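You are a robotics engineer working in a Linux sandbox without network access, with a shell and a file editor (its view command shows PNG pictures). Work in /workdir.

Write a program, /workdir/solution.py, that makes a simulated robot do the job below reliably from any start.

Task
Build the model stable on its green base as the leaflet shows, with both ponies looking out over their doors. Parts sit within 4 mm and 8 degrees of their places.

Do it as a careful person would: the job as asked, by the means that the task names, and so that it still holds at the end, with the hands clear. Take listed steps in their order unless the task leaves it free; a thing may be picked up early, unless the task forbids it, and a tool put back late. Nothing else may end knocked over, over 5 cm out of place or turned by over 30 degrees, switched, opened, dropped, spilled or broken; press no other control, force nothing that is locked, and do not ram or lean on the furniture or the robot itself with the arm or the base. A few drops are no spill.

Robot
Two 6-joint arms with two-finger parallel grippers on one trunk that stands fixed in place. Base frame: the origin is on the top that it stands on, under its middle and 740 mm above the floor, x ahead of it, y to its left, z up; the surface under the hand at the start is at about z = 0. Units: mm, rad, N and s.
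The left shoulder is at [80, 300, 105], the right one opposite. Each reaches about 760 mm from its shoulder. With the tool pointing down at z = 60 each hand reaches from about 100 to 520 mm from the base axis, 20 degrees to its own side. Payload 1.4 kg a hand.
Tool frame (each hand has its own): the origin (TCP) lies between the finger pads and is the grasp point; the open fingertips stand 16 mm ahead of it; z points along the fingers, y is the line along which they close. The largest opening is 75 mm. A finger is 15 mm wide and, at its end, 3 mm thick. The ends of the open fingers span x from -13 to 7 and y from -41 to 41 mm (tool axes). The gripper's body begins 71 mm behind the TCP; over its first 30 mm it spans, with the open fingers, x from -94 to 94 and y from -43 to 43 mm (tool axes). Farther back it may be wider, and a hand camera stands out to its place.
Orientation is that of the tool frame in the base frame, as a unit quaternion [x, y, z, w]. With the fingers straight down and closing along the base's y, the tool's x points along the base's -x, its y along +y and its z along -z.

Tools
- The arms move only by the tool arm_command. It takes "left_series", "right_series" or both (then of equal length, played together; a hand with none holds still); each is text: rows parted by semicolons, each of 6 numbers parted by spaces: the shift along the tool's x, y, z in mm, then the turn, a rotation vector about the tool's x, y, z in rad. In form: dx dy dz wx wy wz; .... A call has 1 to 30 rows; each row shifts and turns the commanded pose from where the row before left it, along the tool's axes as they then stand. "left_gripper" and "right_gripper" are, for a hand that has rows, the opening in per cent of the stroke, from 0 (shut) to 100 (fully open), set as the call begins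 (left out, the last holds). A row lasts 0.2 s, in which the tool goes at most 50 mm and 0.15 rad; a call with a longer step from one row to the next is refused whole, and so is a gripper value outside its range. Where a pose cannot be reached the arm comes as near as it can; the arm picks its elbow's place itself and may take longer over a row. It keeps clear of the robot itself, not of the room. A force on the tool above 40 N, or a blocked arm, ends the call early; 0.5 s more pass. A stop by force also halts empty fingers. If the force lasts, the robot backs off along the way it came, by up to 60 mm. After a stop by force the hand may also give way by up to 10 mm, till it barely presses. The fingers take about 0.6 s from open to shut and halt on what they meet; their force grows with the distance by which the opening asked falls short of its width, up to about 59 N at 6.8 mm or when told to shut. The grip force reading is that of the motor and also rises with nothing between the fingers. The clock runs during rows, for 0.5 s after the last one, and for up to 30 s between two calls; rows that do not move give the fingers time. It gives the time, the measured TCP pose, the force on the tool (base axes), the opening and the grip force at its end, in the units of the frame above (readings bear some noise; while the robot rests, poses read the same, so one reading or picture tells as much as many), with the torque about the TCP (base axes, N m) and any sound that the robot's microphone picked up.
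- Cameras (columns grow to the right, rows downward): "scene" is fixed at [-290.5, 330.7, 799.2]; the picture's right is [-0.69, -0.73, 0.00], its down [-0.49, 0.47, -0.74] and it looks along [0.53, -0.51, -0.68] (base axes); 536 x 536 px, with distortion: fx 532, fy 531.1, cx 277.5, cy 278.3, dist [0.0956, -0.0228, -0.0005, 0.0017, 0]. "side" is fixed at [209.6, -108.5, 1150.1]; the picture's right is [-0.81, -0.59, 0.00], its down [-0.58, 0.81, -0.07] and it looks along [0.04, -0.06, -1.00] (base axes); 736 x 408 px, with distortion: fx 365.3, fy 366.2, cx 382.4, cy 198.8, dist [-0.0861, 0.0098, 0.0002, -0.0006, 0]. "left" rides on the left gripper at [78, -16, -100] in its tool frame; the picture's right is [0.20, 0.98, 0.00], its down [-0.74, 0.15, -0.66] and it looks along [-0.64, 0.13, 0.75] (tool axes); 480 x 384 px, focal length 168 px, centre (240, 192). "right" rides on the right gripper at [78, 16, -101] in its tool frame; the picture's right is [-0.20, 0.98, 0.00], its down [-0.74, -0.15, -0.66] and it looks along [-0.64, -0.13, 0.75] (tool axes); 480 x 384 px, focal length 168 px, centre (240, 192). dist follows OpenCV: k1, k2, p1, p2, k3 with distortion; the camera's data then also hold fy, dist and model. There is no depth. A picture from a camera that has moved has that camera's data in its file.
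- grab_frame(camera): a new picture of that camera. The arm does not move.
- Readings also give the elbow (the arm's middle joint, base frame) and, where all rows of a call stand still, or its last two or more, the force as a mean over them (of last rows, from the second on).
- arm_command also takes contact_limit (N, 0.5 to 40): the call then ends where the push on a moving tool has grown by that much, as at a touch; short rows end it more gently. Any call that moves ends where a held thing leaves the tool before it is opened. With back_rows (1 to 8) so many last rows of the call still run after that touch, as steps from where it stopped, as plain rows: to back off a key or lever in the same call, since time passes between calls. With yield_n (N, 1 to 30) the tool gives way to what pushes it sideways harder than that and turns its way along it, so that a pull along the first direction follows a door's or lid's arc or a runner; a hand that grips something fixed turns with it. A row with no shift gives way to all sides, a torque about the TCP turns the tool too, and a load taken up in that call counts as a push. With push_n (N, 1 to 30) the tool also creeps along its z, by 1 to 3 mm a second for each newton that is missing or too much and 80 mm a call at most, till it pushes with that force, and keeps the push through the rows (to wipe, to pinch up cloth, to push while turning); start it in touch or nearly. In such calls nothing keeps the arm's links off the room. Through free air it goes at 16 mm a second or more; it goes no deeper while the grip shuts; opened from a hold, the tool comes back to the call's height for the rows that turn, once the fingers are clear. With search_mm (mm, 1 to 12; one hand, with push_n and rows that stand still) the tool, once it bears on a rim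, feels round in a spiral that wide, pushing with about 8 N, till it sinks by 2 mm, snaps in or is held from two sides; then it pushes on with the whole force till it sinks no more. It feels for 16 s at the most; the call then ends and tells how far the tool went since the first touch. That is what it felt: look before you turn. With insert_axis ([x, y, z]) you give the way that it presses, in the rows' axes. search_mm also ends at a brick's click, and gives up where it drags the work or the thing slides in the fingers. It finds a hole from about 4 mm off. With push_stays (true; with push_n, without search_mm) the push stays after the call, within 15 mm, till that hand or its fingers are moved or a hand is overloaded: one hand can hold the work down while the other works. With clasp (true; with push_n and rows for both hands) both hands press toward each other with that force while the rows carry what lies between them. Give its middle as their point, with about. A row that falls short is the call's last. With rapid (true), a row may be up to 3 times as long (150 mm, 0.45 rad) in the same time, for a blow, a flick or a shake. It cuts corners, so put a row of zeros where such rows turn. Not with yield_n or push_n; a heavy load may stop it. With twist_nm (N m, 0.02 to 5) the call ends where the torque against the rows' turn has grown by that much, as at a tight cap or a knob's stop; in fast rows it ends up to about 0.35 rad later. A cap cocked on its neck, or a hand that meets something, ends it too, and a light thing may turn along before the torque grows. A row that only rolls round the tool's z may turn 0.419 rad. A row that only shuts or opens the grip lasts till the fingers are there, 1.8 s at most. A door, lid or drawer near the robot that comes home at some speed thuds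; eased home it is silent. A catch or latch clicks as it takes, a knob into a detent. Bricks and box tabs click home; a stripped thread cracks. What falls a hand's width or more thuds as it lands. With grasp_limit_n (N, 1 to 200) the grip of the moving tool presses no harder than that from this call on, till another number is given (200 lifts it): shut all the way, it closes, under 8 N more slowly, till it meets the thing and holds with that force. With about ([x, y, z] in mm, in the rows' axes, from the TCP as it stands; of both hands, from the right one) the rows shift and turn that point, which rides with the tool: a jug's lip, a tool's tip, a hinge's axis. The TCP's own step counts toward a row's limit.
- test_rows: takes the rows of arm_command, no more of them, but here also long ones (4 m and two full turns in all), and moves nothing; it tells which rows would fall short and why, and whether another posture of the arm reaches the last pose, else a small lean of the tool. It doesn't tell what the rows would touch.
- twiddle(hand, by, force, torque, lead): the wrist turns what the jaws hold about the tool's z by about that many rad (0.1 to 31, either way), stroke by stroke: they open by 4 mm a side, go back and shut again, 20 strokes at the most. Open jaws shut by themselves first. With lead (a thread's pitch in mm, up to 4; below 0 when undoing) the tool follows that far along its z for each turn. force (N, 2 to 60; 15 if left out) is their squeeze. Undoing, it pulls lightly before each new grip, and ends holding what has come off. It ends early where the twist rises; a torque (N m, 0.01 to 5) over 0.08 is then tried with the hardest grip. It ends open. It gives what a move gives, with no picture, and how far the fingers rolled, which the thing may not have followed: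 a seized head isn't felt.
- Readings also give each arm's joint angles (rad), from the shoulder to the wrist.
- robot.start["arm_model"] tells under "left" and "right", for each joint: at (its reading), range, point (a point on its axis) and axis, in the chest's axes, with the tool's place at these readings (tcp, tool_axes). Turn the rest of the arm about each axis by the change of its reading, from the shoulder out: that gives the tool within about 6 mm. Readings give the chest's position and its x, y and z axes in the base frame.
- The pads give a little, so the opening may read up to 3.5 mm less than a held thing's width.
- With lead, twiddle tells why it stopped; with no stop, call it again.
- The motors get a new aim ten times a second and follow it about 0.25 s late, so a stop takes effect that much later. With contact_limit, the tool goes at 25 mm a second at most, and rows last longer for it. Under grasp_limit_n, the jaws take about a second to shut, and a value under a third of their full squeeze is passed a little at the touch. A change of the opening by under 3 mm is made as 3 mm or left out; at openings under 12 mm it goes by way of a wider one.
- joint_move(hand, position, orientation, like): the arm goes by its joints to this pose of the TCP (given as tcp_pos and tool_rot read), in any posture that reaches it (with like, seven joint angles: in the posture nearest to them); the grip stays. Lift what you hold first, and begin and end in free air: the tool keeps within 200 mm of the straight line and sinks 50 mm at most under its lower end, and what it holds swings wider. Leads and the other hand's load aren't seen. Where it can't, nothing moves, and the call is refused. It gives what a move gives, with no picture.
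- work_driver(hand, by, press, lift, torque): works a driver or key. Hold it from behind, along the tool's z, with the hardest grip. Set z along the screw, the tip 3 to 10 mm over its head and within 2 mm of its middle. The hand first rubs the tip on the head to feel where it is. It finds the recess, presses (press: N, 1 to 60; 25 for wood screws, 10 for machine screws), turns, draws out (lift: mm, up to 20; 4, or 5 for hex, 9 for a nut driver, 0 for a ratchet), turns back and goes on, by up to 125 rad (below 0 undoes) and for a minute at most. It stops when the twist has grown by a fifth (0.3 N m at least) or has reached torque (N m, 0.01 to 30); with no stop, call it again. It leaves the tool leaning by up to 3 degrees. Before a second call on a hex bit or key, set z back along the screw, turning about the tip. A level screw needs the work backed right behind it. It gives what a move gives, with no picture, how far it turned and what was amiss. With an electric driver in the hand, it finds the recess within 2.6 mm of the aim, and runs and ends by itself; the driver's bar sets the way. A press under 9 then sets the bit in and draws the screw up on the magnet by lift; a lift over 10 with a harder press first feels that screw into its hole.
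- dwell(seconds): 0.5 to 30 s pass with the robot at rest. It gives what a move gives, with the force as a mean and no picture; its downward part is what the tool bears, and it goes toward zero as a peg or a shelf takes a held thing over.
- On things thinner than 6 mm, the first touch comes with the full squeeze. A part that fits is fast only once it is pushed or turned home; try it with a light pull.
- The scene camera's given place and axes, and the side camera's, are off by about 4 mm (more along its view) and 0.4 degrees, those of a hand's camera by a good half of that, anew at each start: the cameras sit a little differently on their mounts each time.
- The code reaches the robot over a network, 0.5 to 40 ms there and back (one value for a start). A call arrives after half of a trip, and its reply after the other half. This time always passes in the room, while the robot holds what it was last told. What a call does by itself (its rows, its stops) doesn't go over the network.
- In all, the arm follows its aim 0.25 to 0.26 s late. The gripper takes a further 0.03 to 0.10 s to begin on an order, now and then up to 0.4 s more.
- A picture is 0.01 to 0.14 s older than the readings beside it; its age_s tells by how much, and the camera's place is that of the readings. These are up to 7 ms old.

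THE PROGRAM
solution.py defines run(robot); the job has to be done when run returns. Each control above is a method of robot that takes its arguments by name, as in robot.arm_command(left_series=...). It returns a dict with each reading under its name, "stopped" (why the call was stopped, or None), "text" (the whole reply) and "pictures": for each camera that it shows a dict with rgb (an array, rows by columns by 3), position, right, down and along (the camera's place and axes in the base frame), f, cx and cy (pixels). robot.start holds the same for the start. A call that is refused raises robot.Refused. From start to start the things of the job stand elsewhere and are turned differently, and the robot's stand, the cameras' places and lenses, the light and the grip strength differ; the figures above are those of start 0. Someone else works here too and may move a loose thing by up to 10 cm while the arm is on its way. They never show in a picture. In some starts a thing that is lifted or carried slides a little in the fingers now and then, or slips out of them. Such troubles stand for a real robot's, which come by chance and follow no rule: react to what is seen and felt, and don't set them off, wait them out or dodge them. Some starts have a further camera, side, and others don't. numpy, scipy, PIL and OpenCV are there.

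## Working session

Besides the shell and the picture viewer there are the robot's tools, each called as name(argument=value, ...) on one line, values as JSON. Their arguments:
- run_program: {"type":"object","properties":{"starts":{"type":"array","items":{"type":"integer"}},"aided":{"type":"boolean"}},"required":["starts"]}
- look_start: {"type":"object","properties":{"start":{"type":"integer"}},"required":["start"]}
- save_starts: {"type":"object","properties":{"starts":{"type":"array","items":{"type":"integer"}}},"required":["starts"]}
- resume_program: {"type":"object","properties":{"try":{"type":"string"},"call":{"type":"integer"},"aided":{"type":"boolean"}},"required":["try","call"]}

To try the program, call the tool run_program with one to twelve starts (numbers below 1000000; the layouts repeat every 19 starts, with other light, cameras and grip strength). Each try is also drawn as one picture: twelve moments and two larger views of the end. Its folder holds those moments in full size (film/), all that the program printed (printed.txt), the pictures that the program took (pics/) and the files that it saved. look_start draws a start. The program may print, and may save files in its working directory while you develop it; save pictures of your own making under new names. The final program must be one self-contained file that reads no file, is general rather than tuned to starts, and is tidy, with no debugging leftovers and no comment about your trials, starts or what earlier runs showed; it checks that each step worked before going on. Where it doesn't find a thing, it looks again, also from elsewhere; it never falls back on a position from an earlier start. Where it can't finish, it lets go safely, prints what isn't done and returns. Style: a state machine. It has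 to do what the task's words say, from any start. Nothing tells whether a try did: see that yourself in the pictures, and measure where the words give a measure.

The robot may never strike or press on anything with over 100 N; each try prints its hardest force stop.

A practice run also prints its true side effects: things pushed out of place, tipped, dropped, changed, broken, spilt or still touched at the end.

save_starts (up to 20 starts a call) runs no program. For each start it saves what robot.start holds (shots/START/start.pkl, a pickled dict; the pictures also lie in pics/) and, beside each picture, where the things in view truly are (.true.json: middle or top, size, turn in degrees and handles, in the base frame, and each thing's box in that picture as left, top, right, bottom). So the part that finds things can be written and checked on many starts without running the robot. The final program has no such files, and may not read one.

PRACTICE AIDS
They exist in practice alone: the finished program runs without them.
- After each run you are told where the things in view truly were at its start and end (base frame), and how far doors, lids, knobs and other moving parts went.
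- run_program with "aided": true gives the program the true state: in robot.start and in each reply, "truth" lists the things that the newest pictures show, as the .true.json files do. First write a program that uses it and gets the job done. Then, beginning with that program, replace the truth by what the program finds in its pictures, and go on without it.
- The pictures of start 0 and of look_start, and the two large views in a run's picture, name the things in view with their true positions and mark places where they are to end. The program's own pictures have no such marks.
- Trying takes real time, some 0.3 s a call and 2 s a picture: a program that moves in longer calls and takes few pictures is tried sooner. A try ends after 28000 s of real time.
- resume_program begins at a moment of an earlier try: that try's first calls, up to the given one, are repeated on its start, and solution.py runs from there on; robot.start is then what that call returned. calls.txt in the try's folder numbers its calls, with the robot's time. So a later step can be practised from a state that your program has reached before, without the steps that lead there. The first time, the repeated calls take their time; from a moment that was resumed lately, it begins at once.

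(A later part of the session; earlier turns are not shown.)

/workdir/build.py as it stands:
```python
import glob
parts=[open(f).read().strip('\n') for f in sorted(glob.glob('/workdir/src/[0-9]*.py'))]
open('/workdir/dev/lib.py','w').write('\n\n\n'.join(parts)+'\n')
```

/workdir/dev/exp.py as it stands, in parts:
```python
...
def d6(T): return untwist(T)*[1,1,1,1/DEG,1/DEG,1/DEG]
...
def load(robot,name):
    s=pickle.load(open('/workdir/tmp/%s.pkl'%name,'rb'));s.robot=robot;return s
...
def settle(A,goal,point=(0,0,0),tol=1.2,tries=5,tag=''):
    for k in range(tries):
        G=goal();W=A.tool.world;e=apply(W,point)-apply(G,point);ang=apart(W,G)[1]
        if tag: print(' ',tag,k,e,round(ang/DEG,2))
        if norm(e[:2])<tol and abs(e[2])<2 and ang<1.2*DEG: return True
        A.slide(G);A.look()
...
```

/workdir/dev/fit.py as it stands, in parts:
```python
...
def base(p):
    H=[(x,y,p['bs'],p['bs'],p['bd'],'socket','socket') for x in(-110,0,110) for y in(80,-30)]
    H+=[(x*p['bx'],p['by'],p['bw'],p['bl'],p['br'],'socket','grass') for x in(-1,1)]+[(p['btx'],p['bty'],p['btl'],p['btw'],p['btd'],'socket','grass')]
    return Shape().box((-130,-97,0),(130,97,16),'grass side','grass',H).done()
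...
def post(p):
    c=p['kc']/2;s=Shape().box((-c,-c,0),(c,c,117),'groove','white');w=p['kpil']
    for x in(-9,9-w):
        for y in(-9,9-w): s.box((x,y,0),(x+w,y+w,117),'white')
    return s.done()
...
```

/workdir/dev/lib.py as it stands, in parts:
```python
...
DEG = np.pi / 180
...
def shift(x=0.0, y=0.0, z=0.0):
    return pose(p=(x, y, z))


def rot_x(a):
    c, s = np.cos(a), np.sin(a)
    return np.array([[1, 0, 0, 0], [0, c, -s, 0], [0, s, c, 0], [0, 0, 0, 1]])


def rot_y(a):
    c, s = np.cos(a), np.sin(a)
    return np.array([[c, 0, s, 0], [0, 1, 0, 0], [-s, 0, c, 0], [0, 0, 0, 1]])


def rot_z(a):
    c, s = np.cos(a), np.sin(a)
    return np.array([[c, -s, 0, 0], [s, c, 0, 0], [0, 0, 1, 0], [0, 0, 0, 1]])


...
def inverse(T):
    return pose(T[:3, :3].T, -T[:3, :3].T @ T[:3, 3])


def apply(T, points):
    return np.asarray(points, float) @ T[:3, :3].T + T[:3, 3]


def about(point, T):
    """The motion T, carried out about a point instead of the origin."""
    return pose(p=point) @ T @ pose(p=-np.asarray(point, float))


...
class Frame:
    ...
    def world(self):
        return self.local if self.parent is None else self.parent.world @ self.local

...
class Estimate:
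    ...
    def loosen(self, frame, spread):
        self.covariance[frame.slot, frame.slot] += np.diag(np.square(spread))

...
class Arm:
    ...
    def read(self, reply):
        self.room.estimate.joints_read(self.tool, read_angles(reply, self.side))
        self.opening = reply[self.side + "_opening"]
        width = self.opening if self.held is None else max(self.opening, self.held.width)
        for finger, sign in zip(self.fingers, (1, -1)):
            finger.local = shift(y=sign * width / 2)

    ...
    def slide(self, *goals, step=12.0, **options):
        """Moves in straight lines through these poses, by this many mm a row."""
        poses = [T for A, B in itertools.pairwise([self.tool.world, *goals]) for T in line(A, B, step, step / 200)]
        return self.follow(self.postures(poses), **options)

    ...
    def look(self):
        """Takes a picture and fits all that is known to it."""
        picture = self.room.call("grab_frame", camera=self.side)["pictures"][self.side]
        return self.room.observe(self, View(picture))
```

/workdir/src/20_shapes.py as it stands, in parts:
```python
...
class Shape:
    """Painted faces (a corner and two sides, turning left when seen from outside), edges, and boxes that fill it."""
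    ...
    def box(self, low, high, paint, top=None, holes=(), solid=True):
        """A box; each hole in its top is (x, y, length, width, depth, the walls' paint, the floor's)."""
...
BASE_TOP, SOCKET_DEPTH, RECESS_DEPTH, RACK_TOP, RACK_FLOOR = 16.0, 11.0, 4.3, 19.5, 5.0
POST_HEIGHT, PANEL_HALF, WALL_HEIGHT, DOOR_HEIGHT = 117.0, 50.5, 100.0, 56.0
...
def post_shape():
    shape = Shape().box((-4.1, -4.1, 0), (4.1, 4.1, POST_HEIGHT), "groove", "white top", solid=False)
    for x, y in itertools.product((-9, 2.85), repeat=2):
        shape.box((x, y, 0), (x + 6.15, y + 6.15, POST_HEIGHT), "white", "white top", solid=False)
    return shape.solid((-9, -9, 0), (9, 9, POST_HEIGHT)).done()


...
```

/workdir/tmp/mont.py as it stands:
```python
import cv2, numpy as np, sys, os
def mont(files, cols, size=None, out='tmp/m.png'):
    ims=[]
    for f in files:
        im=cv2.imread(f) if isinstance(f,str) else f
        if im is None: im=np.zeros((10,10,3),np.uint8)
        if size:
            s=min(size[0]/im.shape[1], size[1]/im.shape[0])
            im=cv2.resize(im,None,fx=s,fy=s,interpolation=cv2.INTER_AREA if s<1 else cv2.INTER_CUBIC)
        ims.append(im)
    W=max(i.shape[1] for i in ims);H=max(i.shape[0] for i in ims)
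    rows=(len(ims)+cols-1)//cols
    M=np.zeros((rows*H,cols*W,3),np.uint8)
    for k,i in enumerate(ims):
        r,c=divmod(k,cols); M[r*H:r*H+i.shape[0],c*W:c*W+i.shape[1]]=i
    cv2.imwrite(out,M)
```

View /workdir/tmp/m.png

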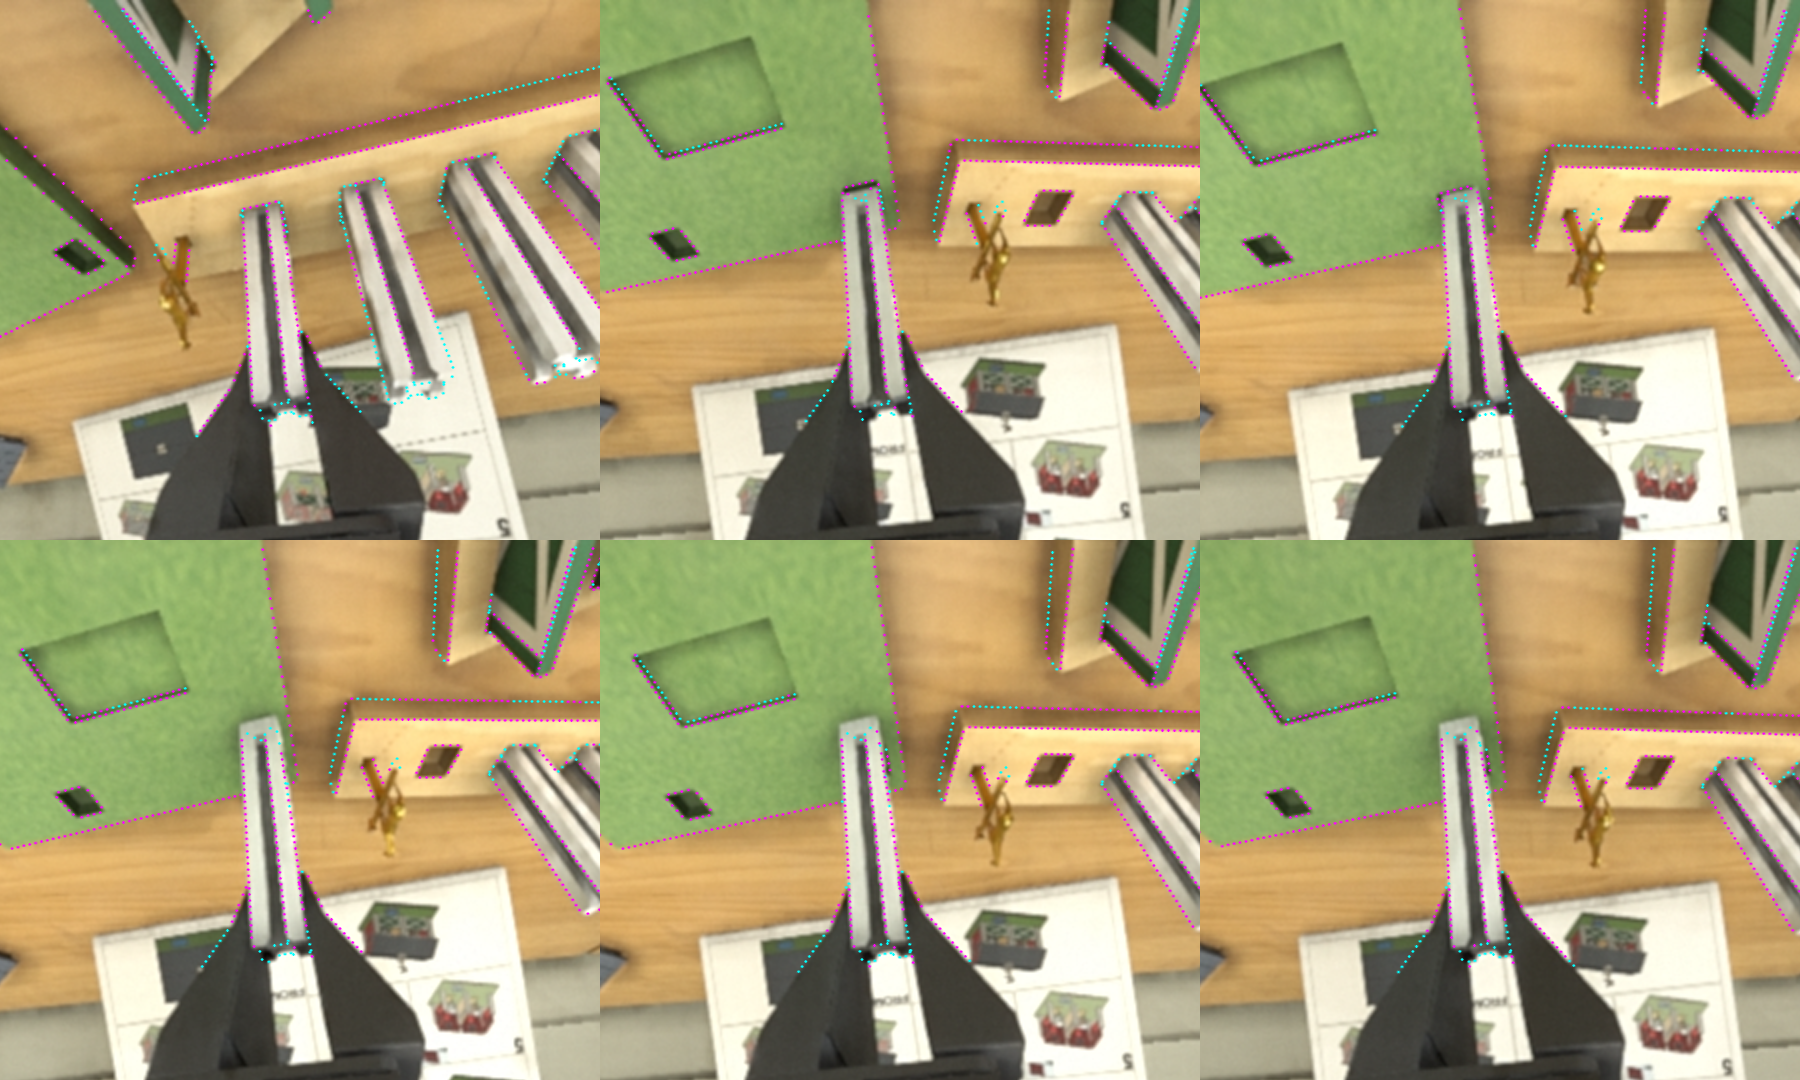

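```bash
cd /workdir
python - <<'E'
import sys; sys.path.insert(0,'tmp')
from mont import mont
import cv2
mont([cv2.imread('runs/010_start4/v%03d.png'%i) for i in (0,1)],2)
E
```

```text
(no output)
```

View /workdir/tmp/m.png

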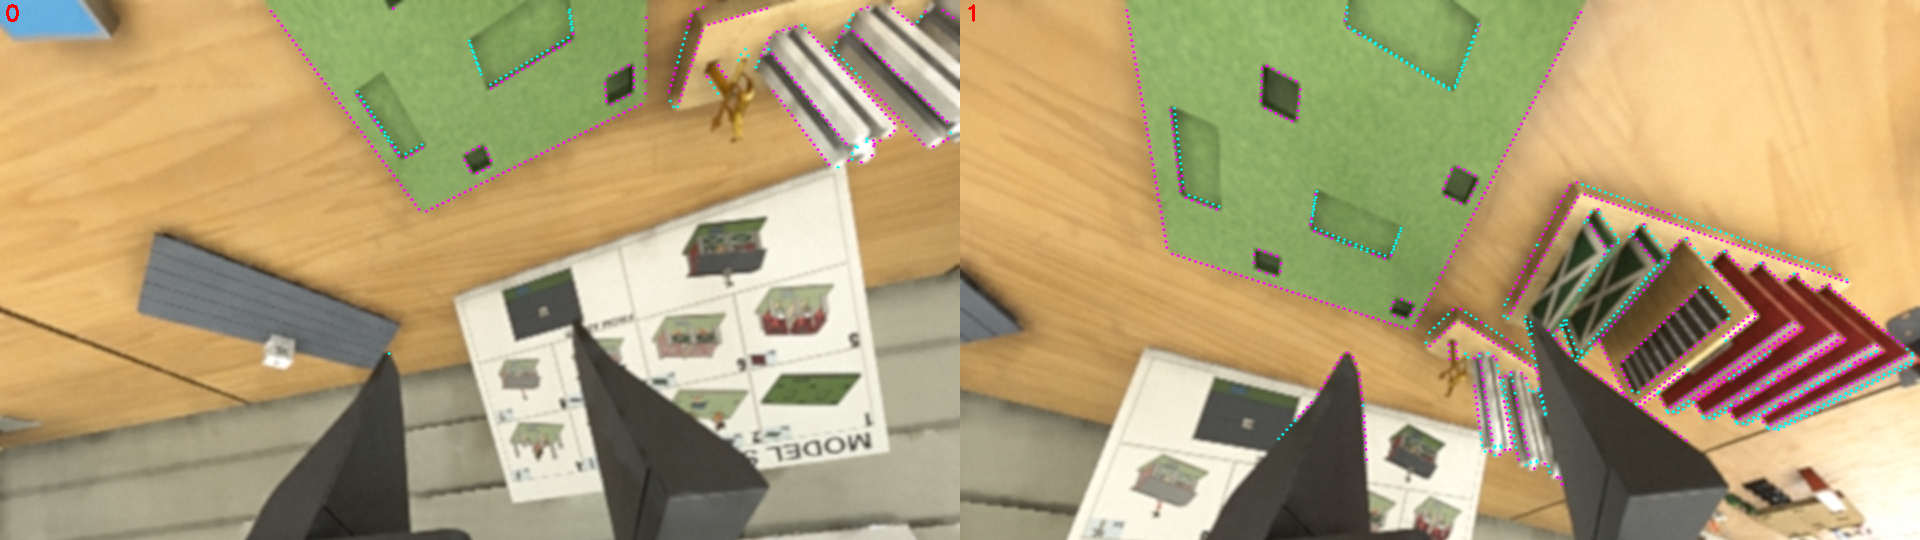

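```bash
cd /workdir && python - <<'E'
s=open('src/20_shapes.py').read()
s=s.replace('''    shape = Shape().box((-4.1, -4.1, 0), (4.1, 4.1, POST_HEIGHT), "groove", "white top", solid=False)
    for x, y in itertools.product((-9, 2.85), repeat=2):
        shape.box((x, y, 0),''','''    shape = Shape().box((-9, -9, 0), (9, 9, SOCKET_DEPTH), "white", solid=False)
    shape.box((-4.1, -4.1, SOCKET_DEPTH), (4.1, 4.1, POST_HEIGHT), "groove", "white top", solid=False)
    for x, y in itertools.product((-9, 2.85), repeat=2):
        shape.box((x, y, SOCKET_DEPTH),''')
open('src/20_shapes.py','w').write(s)
E
python build.py; cat >> dev/exp.py <<'E'
def corner_pose(G,c,off,z,tx,ty):
    s=np.sign(c);return G@shift(off[0]*s[0],off[1]*s[1],z)@about(c,rot_y(s[0]*tx)@rot_x(-s[1]*ty))
E
cat > solution.py <<'E'
import sys; sys.path.insert(0,'/workdir/dev')
from exp import *
def run(robot):
    R=load(robot,'e1');A=R.arms['right'];post=R.posts[5]
    for p in R.posts: p.shape=post_shape()
    target=lambda:R.base.world@shift(110,80,5)@rot_z(-np.pi/2)
    for k,(th,e,o,sx,sy) in enumerate([(10,4.5,5,1,-1)]*3+[(10,4.5,5,-1,1)]*3+[(7,4,5,1,-1)]*3+[(7,4,5,-1,1)]*3):
        c=np.array([9*sx,9*sy,0]);th*=DEG
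        P=lambda off,z,t:corner_pose(target(),c,(off,off),z,t*th,t*th)@inverse(post.local)
        A.slide(P(-e,19,1));R.estimate.loosen(R.base,(2,2,0,0,0,.01));R.estimate.loosen(post,(1,.2,1,.002,.02,.002));A.look()
        n=R.calls;settle(A,lambda:P(-e,16,1),apply(post.local,c),tol=1.5);n=(R.calls-n)//2
        e0=apply(inverse(target())@post.world,c)-c
        A.slide(P(-e,9,1),P(o,8.5,1),step=3,free=False);A.look();e1=apply(inverse(target())@post.world,c)-c
        A.slide(P(o,6,.3),P(.3*o,-2,0),step=4,free=False);R.estimate.loosen(R.base,(1,1,0,0,0,.005));A.look()
        print(k,n,e0,e1,'end',d6(inverse(target())@post.world),d6(R.base.world)[[0,1,5]],d6(post.local)[[0,2]])
        A.slide(P(0,2,0),P(0,20,0),step=5,free=False)
    print(A.friction*1e3,A.bias*1e3)
E
```

```text
(no output)
```

resume_program(try="010_start4", call=21)

```text
start 4: the program ran to its end; ended at 162 s after 138 calls; force stops 0; side effects: st post5 is still touched; picture: runs/011_start4/film.png
truly, at the start (base frame, mm): stable base middle [282.0, -316.0, 8.0], turned 13.0 degrees; grooved post middle [377.0, 129.0, 64.0], turned -91.0 degrees; grooved post middle [376.0, 81.0, 64.0], turned -91.0 degrees; grooved post middle [375.0, 33.0, 64.0], turned -91.0 degrees; grooved post middle [375.0, -15.0, 64.0], turned -91.0 degrees; grooved post middle [374.0, -63.0, 64.0], turned -91.0 degrees; grooved post middle [373.0, -111.0, 64.0], turned -91.0 degrees; red wall middle [176.0, 81.0, 55.0], turned 22.0 degrees; red wall middle [190.0, 45.0, 55.0], turned 22.0 degrees; red wall middle [205.0, 9.0, 55.0], turned 22.0 degrees; red wall middle [220.0, -27.0, 55.0], turned 22.0 degrees; stall divider middle [234.0, -63.0, 55.0], turned 22.0 degrees;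 green half door middle [249.0, -99.0, 33.0], turned 22.0 degrees; green half door middle [264.0, -135.0, 33.0], turned 22.0 degrees; brown pony middle [128.0, -533.0, 39.0], turned -57.0 degrees; grey pony middle [189.0, -669.0, 39.0], turned -105.0 degrees
truly, at the end (base frame, mm): stable base middle [281.0, -316.0, 8.0], turned 14.0 degrees; grooved post middle [377.0, 129.0, 64.0], turned -91.0 degrees; grooved post middle [376.0, 81.0, 64.0], turned -91.0 degrees; grooved post middle [375.0, 33.0, 64.0], turned -91.0 degrees; grooved post middle [374.0, -15.0, 64.0], turned -91.0 degrees; grooved post middle [374.0, -63.0, 64.0], turned -91.0 degrees; grooved post middle [371.0, -213.0, 83.0], turned -76.0 degrees; red wall middle [176.0, 81.0, 55.0], turned 22.0 degrees; red wall middle [190.0, 45.0, 55.0], turned 22.0 degrees; red wall middle [205.0, 9.0, 55.0], turned 22.0 degrees; red wall middle [220.0, -27.0, 55.0], turned 22.0 degrees; stall divider middle [234.0, -63.0, 55.0], turned 22.0 degrees; green half door middle [249.0, -99.0, 33.0], turned 22.0 degrees; green half door middle [264.0, -135.0, 33.0], turned 22.0 degrees; brown pony middle [128.0, -533.0, 39.0], turned -57.0 degrees; grey pony middle [189.0, -669.0, 39.0], turned -105.0 degrees
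0 1 [-3.4   4.22 16.28] [ 3.89 -2.24 10.59] end [ 3.94 -1.83 11.17  0.99  0.01 -0.52] [ 286.51 -314.17   13.32] [34.97 93.4 ]
1 1 [-4.69  3.54 16.16] [ 5.18 -2.29 10.36] end [ 5.25 -1.97 10.84  1.22 -0.18 -0.31] [ 286.71 -314.12   13.3 ] [35.14 93.71]
2 1 [-4.51  4.45 15.42] [ 5.79 -3.43 10.11] end [ 7.28 -4.51 10.28  0.74 -0.72 -0.32] [ 286.91 -314.15   13.3 ] [35.33 94.19]
3 3 [ 4.27 -4.35 14.87] [-3.93  5.54 10.29] end [-4.65  6.63 10.26  1.76  0.38  0.43] [ 287.39 -313.94   13.26] [35.37 94.47]
4 5 [ 3.79 -5.51 15.03] [-0.11  2.37  9.16] end [-0.03  2.37  9.17  1.29 -0.66  0.12] [ 287.6  -313.93   13.25] [35.4  94.52]
5 5 [ 5.23 -5.33 16.04] [0.78 1.34 8.03] end [ 0.4   1.36 -0.88 -0.08 -0.48  0.26] [ 287.79 -313.99   13.24] [35.5  94.45]
6 1 [-4.46  3.08 15.76] [ 5.87 -1.69 10.17] end [ 6.39 -1.48 10.51  0.88 -0.66 -0.04] [ 287.67 -314.03   13.35] [35.58 94.21]
7 2 [-3.74  4.09 15.67] [ 4.4  -2.1  10.21] end [ 4.49 -1.91 10.58  0.86 -0.11 -0.34] [ 287.71 -313.96   13.35] [35.74 94.12]
8 1 [-2.88  3.42 16.32] [ 4.34 -2.02 10.1 ] end [ 4.53 -1.8  10.45  0.89 -0.1  -0.21] [ 287.61 -313.93   13.34] [35.83 94.19]
9 0 [ 3.93 -4.81 17.01] [0.44 1.44 8.22] end [ 0.21  1.3  -1.28 -0.09 -0.59  0.28] [ 287.6  -314.14   13.34] [35.87 94.29]
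10 3 [ 2.85 -3.63 17.38] [0.47 1.45 7.8 ] end [ 0.28  1.5  -0.89 -0.23 -0.83  0.4 ] [ 287.62 -314.12   13.37] [35.87 94.45]
11 4 [ 4.41 -3.29 16.03] [0.5  1.51 7.71] end [ 0.24  1.53 -1.07 -0.24 -0.66  0.15] [ 287.62 -314.19   13.45] [35.91 94.49]
[ 3.67 12.68 10.47  8.28 10.1   5.33] [-0.08  0.99 -7.04  4.51 -0.16  2.82]
```

```bash
cd /workdir; ls; ls src dev runs tmp; wc -l src/* dev/*.py
```

```text
build.py
dev
pics
runs
shots
solution.py
src
start0
tmp
dev:
__pycache__
ba.py
exp.py
fit.py
k.py
lib.py
v0.py
x.py

runs:
002_start0
003_start0
004_start0
005_start0
006_start3
007_start0
007_start3
008_start3
009_start3
010_start4
011_start4

src:
10_math.py
20_shapes.py
30_vision.py
40_space.py
50_arm.py

tmp:
c2.pkl
c2.py
c3.py
c4.py
cb.py
e1.pkl
f1.py
f2.py
f3.py
f4.py
g1.py
k0.py
k1.py
m.png
m1.png
m2.png
mont.py
rect.py
show.py
zoom.py
   160 src/10_math.py
   183 src/20_shapes.py
   329 src/30_vision.py
   141 src/40_space.py
   122 src/50_arm.py
    73 dev/ba.py
    67 dev/exp.py
   125 dev/fit.py
    68 dev/k.py
   943 dev/lib.py
    92 dev/v0.py
    34 dev/x.py
  2337 total
```

```bash
cd /workdir; cat src/10_math.py src/20_shapes.py
```

```text
"""Builds the model stable as its leaflet shows.

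Lengths are in mm and angles in rad. Poses are 4 x 4 matrices, in the robot's base frame unless said otherwise.
"""
import itertools

import cv2
import numpy as np
from scipy.spatial import ConvexHull
from scipy.spatial.transform import Rotation

DEG = np.pi / 180
UP = np.array([0.0, 0.0, 1.0])
norm = np.linalg.norm


# ---------------------------------------------------------------- poses

def pose(R=np.eye(3), p=(0, 0, 0)):
    T = np.eye(4)
    T[:3, :3], T[:3, 3] = R, p
    return T


def shift(x=0.0, y=0.0, z=0.0):
    return pose(p=(x, y, z))


def rot_x(a):
    c, s = np.cos(a), np.sin(a)
    return np.array([[1, 0, 0, 0], [0, c, -s, 0], [0, s, c, 0], [0, 0, 0, 1]])


def rot_y(a):
    c, s = np.cos(a), np.sin(a)
    return np.array([[c, 0, s, 0], [0, 1, 0, 0], [-s, 0, c, 0], [0, 0, 0, 1]])


def rot_z(a):
    c, s = np.cos(a), np.sin(a)
    return np.array([[c, -s, 0, 0], [s, c, 0, 0], [0, 0, 1, 0], [0, 0, 0, 1]])


def flat(x, y, yaw, z=0.0):
    """An upright pose."""
    return shift(x, y, z) @ rot_z(yaw)


def twist(d):
    """The pose for a shift d[:3] and a rotation vector d[3:]."""
    return pose(cv2.Rodrigues(np.array(d[3:], float))[0], d[:3])


def untwist(T):
    return np.r_[T[:3, 3], Rotation.from_matrix(T[:3, :3]).as_rotvec()]


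def inverse(T):
    return pose(T[:3, :3].T, -T[:3, :3].T @ T[:3, 3])


def apply(T, points):
    return np.asarray(points, float) @ T[:3, :3].T + T[:3, 3]


def about(point, T):
    """The motion T, carried out about a point instead of the origin."""
    return pose(p=point) @ T @ pose(p=-np.asarray(point, float))


def skew(v):
    return np.array([[0, -v[2], v[1]], [v[2], 0, -v[0]], [-v[1], v[0], 0]])


def adjoint(T):
    """Turns a small twist in the frame T into the same motion in the outer frame."""
    A = np.zeros((6, 6))
    A[:3, :3] = A[3:, 3:] = T[:3, :3]
    A[:3, 3:] = skew(T[:3, 3]) @ T[:3, :3]
    return A


def heading(T):
    return np.arctan2(T[1, 0] - T[0, 1], T[0, 0] + T[1, 1])


def lean(T):
    return np.arccos(np.clip(T[2, 2], -1, 1))


def wrap(a):
    return (a + np.pi) % (2 * np.pi) - np.pi


def apart(A, B):
    """The distance and the angle between two poses."""
    cosine = (np.sum(A[:3, :3] * B[:3, :3]) - 1) / 2
    return norm(A[:3, 3] - B[:3, 3]), np.arccos(np.clip(cosine, -1, 1))


def line(A, B, mm=10.0, rad=0.05):
    """Poses along the straight way from A to B, without A."""
    turn, way = untwist(inverse(A) @ B)[3:], B[:3, 3] - A[:3, 3]
    count = max(1, int(np.ceil(max(norm(way) / mm, norm(turn) / rad))))
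    return [pose(p=way * k / count) @ A @ twist(np.r_[0, 0, 0, turn * k / count]) for k in range(1, count + 1)]


# ---------------------------------------------------------------- the arms' kinematics

SIDES = {"left": 1.0, "right": -1.0}
UPPER_ARM, FOREARM, WRIST, TOOL = 264.0, np.array([-60.0, 0.0, 245.0]), 74.0, np.array([44.0, 0.0, 166.3])
JOINT_AXES = (2, 1, 1, 1, 0, 2)
JOINT_LOW = np.array([-2.5, -1.5359, 0.45, -1.5359, -1.5359, -2.0595])
JOINT_HIGH = np.array([2.5, 2.0595, 3.054, 1.5359, 1.5359, 2.0595])


def shoulder(side):
    return np.array([60.0, 300.0 * SIDES[side], 105.0])


def links(side, q):
    """The frames of the six joints and that of the tool."""
    steps = (pose(p=shoulder(side)) @ rot_z(q[0]), shift(20) @ rot_y(q[1]), shift(z=UPPER_ARM) @ rot_y(q[2]),
             pose(p=FOREARM) @ rot_y(q[3]), shift(z=WRIST) @ rot_x(q[4]), rot_z(q[5]), pose(p=TOOL))
    return list(itertools.accumulate(steps, np.matmul))


def forward(side, q):
    return links(side, q)[-1]


def solve(side, T, margin=0.0):
    """The joint angles for a pose of the tool, or None if they are not that far within their limits."""
    wrist = T[:3, 3] - T[:3, :3] @ TOOL - shoulder(side)
    yaw = np.arctan2(wrist[1], wrist[0])
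    M = rot_z(-yaw) @ T
    pitch = np.arctan2(M[0, 2], M[2, 2]) % (2 * np.pi)
    r, z = np.hypot(wrist[0], wrist[1]) - 20 - WRIST * np.sin(pitch), wrist[2] - WRIST * np.cos(pitch)
    forearm = np.hypot(FOREARM[0], FOREARM[2])
    cosine = (r * r + z * z - UPPER_ARM ** 2 - forearm ** 2) / (2 * UPPER_ARM * forearm)
    if abs(cosine) > 1:
        return None
    bend = np.arccos(cosine)
    upper = np.arctan2(r, z) - np.arctan2(forearm * np.sin(bend), UPPER_ARM + forearm * cosine)
    elbow = bend + np.arctan2(-FOREARM[0], FOREARM[2])
    q = np.array([yaw, upper, elbow, pitch - upper - elbow, -np.arcsin(np.clip(M[1, 2], -1, 1)),
                  np.arctan2(M[1, 0], M[1, 1])])
    return q if slack(q) >= margin else None


def slack(q):
    """How far the nearest joint is from its limit."""
    return min((q - JOINT_LOW).min(), (JOINT_HIGH - q).min())


def joint_motions(side, q):
    """The tool's twist in the base frame for a turn of each joint (6 x 6)."""
    frames = np.array(links(side, q)[:6])
    axes = frames[np.arange(6), :3, JOINT_AXES]
    return np.vstack([np.cross(frames[:, :3, 3], axes).T, axes.T])
# ---------------------------------------------------------------- shapes

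PAINTS = {
    "unknown": (128, 128, 128), "table": (205, 160, 100), "rack": (210, 180, 120), "rack side": (125, 95, 50),
    "hole": (70, 50, 25), "grass": (115, 155, 85), "grass side": (60, 85, 40), "socket": (45, 60, 35),
    "white": (185, 185, 182), "white top": (230, 230, 228), "groove": (70, 70, 70), "red": (110, 28, 32),
    "red top": (205, 75, 80), "tan": (135, 100, 55), "tan top": (240, 210, 145), "green": (32, 62, 38),
    "green top": (75, 135, 100), "bars": (55, 48, 46), "slate": (90, 97, 110), "water": (115, 170, 230),
    "zinc": (195, 197, 203), "zinc side": (80, 72, 60), "straw": (195, 175, 80), "straw side": (105, 88, 35),
    "gold": (150, 110, 25), "finger": (55, 55, 57),
}
PAINT = {name: index for index, name in enumerate(PAINTS)}


class Shape:
    """Painted faces (a corner and two sides, turning left when seen from outside), edges, and boxes that fill it."""

    def __init__(self):
        self.faces, self.three, self.paints, self.edges, self.solids = [], [], [], [], []
        self.corners = None

    def face(self, corner, u, v, paint, three=False):
        self.faces.append(np.array([corner, u, v], float))
        self.three.append(three)
        self.paints.append(PAINT[paint])

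    def outline(self, points):
        self.edges += [np.array([a, b], float) for a, b in zip(points, np.roll(points, -1, 0))]

    def polygon(self, points, paint):
        points = np.array(points, float)
        for b, c in zip(points[1:], points[2:]):
            self.face(points[0], b - points[0], c - points[0], paint, three=True)
        self.outline(points)

    def patch(self, corner, u, v, paint):
        self.face(corner, u, v, paint)
        self.outline(np.array(corner) + np.array([np.zeros(3), u, np.add(u, v), v]))

    def box(self, low, high, paint, top=None, holes=(), solid=True):
        """A box; each hole in its top is (x, y, length, width, depth, the walls' paint, the floor's)."""
        low, size = np.array(low, float), np.subtract(high, low)
        sides = np.diag(size)
        for k in range(3):
            u, v = sides[(k + 1) % 3], sides[(k + 2) % 3]
            self.patch(low, v, u, paint)
            if k < 2:
                self.patch(low + sides[k], u, v, paint)
        self.pierced_top(low, high, top or paint, holes)
        if solid:
            self.solid(low, high)
        return self

    def pierced_top(self, low, high, paint, holes):
        spans = [(x - dx / 2, x + dx / 2, y - dy / 2, y + dy / 2) for x, y, dx, dy, *_ in holes]
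        for y0, y1 in itertools.pairwise(sorted({low[1], high[1], *(y for span in spans for y in span[2:])})):
            cuts = sorted(x for span in spans if span[2] < (y0 + y1) / 2 < span[3] for x in span[:2])
            for x0, x1 in np.reshape([low[0], *cuts, high[0]], (-1, 2)):
                self.face((x0, y0, high[2]), (x1 - x0, 0, 0), (0, y1 - y0, 0), paint)
        for (x0, x1, y0, y1), (*_, depth, wall, floor) in zip(spans, holes):
            rim = np.array([(x0, y0, high[2]), (x1, y0, high[2]), (x1, y1, high[2]), (x0, y1, high[2])])
            for a, b in zip(rim, np.roll(rim, -1, 0)):
                self.patch(a, b - a, -depth * UP, wall)
            self.face(rim[0] - depth * UP, rim[1] - rim[0], rim[3] - rim[0], floor)

    def hull(self, points, paint):
        """The convex hull of some points."""
        points = np.array(points, float)
        hull = ConvexHull(points)
        for corners, plane in zip(points[hull.simplices], hull.equations):
            outward = np.cross(corners[1] - corners[0], corners[2] - corners[0]) @ plane[:3] > 0
            self.polygon(corners if outward else corners[::-1], paint)
        return self

    def solid(self, low, high, T=np.eye(4)):
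        self.solids.append((T @ pose(p=np.add(low, high) / 2), np.subtract(high, low) / 2))
        return self

    def done(self):
        self.faces, self.paints = np.array(self.faces), np.array(self.paints)
        self.three = np.array(self.three, np.float32)
        unique = {tuple(sorted(map(tuple, np.round(edge, 4)))): edge for edge in self.edges}
        self.edges = np.array(list(unique.values()))
        self.corners = np.array(list(itertools.product(*zip(self.edges.min((0, 1)), self.edges.max((0, 1))))))
        return self


# The kit. Each part's origin is the middle of its underside; the stable's front is the base's -y.
BASE_TOP, SOCKET_DEPTH, RECESS_DEPTH, RACK_TOP, RACK_FLOOR = 16.0, 11.0, 4.3, 19.5, 5.0
POST_HEIGHT, PANEL_HALF, WALL_HEIGHT, DOOR_HEIGHT = 117.0, 50.5, 100.0, 56.0
SOCKETS = [(x, y) for y in (80, -30) for x in (-110, 0, 110)]
STALLS, TROUGH_PLACE = [(-55, 25), (55, 25)], (55, -72)
POST_HOLES, VANE_HOLE = [48.0 * (k - 2.5) for k in range(6)], 163.2
PANEL_SLOTS = [39.0 * (3 - k) for k in range(7)]
CUPOLA_HALF, CUPOLA_TOP = 13.0, 72.0


def base_shape():
    holes = [(x, y, 18.8, 18.8, SOCKET_DEPTH, "socket", "socket") for x, y in SOCKETS]
    holes += [(x, y, 29.4, 59.4, RECESS_DEPTH, "socket", "grass") for x, y in STALLS]
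    holes += [(*TROUGH_PLACE, 51.4, 23.4, RECESS_DEPTH, "socket", "grass")]
    return Shape().box((-130, -97, 0), (130, 97, BASE_TOP), "grass side", "grass", holes).done()


def post_rack_shape():
    depth = RACK_TOP - RACK_FLOOR
    holes = [(x, 0, 20.4, 20.4, depth, "hole", "hole") for x in POST_HOLES]
    return Shape().box((-139, -24, 0), (177, 24, RACK_TOP), "rack side", "rack", holes).done()


def panel_rack_shape():
    holes = [(0, y, 104.5, 7.2, RACK_TOP - RACK_FLOOR, "hole", "hole") for y in PANEL_SLOTS]
    return Shape().box((-58.1, -135.4, 0), (58.1, 135.4, RACK_TOP), "rack side", "rack", holes).done()


def post_shape():
    shape = Shape().box((-9, -9, 0), (9, 9, SOCKET_DEPTH), "white", solid=False)
    shape.box((-4.1, -4.1, SOCKET_DEPTH), (4.1, 4.1, POST_HEIGHT), "groove", "white top", solid=False)
    for x, y in itertools.product((-9, 2.85), repeat=2):
        shape.box((x, y, SOCKET_DEPTH), (x + 6.15, y + 6.15, POST_HEIGHT), "white", "white top", solid=False)
    return shape.solid((-9, -9, 0), (9, 9, POST_HEIGHT)).done()


def panel_shape(paint, height, prints):
    """A panel with prints (half width, bottom, top, paint) on both faces, each over the one before."""
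    shape = Shape().box((-PANEL_HALF, -2.5, 0), (PANEL_HALF, 2.5, height), paint, paint + " top")
    for layer, (half, bottom, top, colour) in enumerate(prints, 1):
        for sign in (1, -1):
            shape.patch((-half * sign, -(2.5 + 0.01 * layer) * sign, bottom), (2 * half * sign, 0, 0),
                        (top - bottom) * UP, colour)
    return shape.done()


def roof_shape():
    shape, half, wide, eave, ridge, slab = Shape(), 130.0, 78.0, 10.5, 47.0, 2.6
    for sign in (1, -1):
        slope, along = np.array([0, -wide * sign, eave - ridge]), (2 * half * sign, 0, 0)
        shape.patch((-half * sign, 0, ridge), slope, along, "slate")
        shape.patch((-half * sign, -wide * sign, eave), -slab * UP, along, "slate")
        shape.patch((half * sign, 0, ridge), slope, -slab * UP, "slate")
        shape.patch((half * sign, 0, ridge), -slab * UP, slope * [1, -1, 1], "slate")
        shape.polygon([(126.7 * sign, -76 * sign, 8), (126.7 * sign, 76 * sign, 8), (126.7 * sign, 0, 44)], "red")
        shape.solid((-half, -86, -10), (half, 0, 0),
                    rot_z(np.pi * (sign < 0)) @ shift(z=ridge) @ rot_x(np.arctan2(ridge - eave, wide)))
    shape.box((-127, -72, 0), (127, 72, 8), "white")
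    return shape.box((-CUPOLA_HALF, -CUPOLA_HALF, 38), (CUPOLA_HALF, CUPOLA_HALF, CUPOLA_TOP), "white", "white top",
                     [(0, 0, 7, 7, 14, "groove", "groove")]).done()


def trough_shape():
    shape = Shape().box((-25, -11, 0), (25, 11, 16), "zinc side", "zinc")
    shape.patch((-22.8, -8.8, 16.01), (45.6, 0, 0), (0, 17.6, 0), "water")
    return shape.done()


def pony_shape():
    """Only the plate has edges to go by; the animal itself just hides things."""
    shape = Shape().box((-29, -14, 0), (29, 14, 4), "straw side", "straw")
    shape.box((-25, -8.5, 35), (24, 8.5, 55), "unknown").box((12, -3.5, 50), (33, 3.5, 77), "unknown")
    shape.box((30, -3, 62), (47, 3, 77), "unknown").box((-36, -1.5, 24), (-25, 1.5, 55), "unknown")
    return shape.solid((-24, -9, 4), (22, 9, 35)).done()


def vane_shape():
    shape = Shape().box((-2.5, -2.5, 0), (2.5, 2.5, 44), "gold").box((-22, -1.5, 44), (22, 1.5, 47), "gold")
    return shape.box((-17, -3, 49), (17, 3, 75), "unknown").done()


# Cuts through a finger: z, x of the camera's side, x of the back, y of the inner face and of the outer.
FINGER = np.array([(16, 4.8, -4.3, 0, 3), (3, 5.4, -17.5, 0, 5), (-11.5, 5.4, -29.5, 0.7, 7.5),
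                   (-44.8, 5.7, -60.4, 2.9, 21.3), (-52.3, 5.7, -74, 2.9, 24.3)])


def finger_shape(sign):
    cuts = [np.array([(front, inner, z), (front, outer, z), (back, min(outer, 8), z), (back, inner, z)])[::sign]
            * (1, sign, 1) for z, front, back, inner, outer in FINGER]
    shape = Shape()
    shape.polygon(cuts[0], "finger")
    for a, b in itertools.pairwise(cuts):
        for k in range(4):
            shape.polygon([a[k - 1], b[k - 1], b[k]], "finger")
            shape.polygon([a[k - 1], b[k], a[k]], "finger")
    return shape.box((-90, min(0, 27 * sign), -70), (8, max(0, 27 * sign), -52.3), "unknown").done()
```

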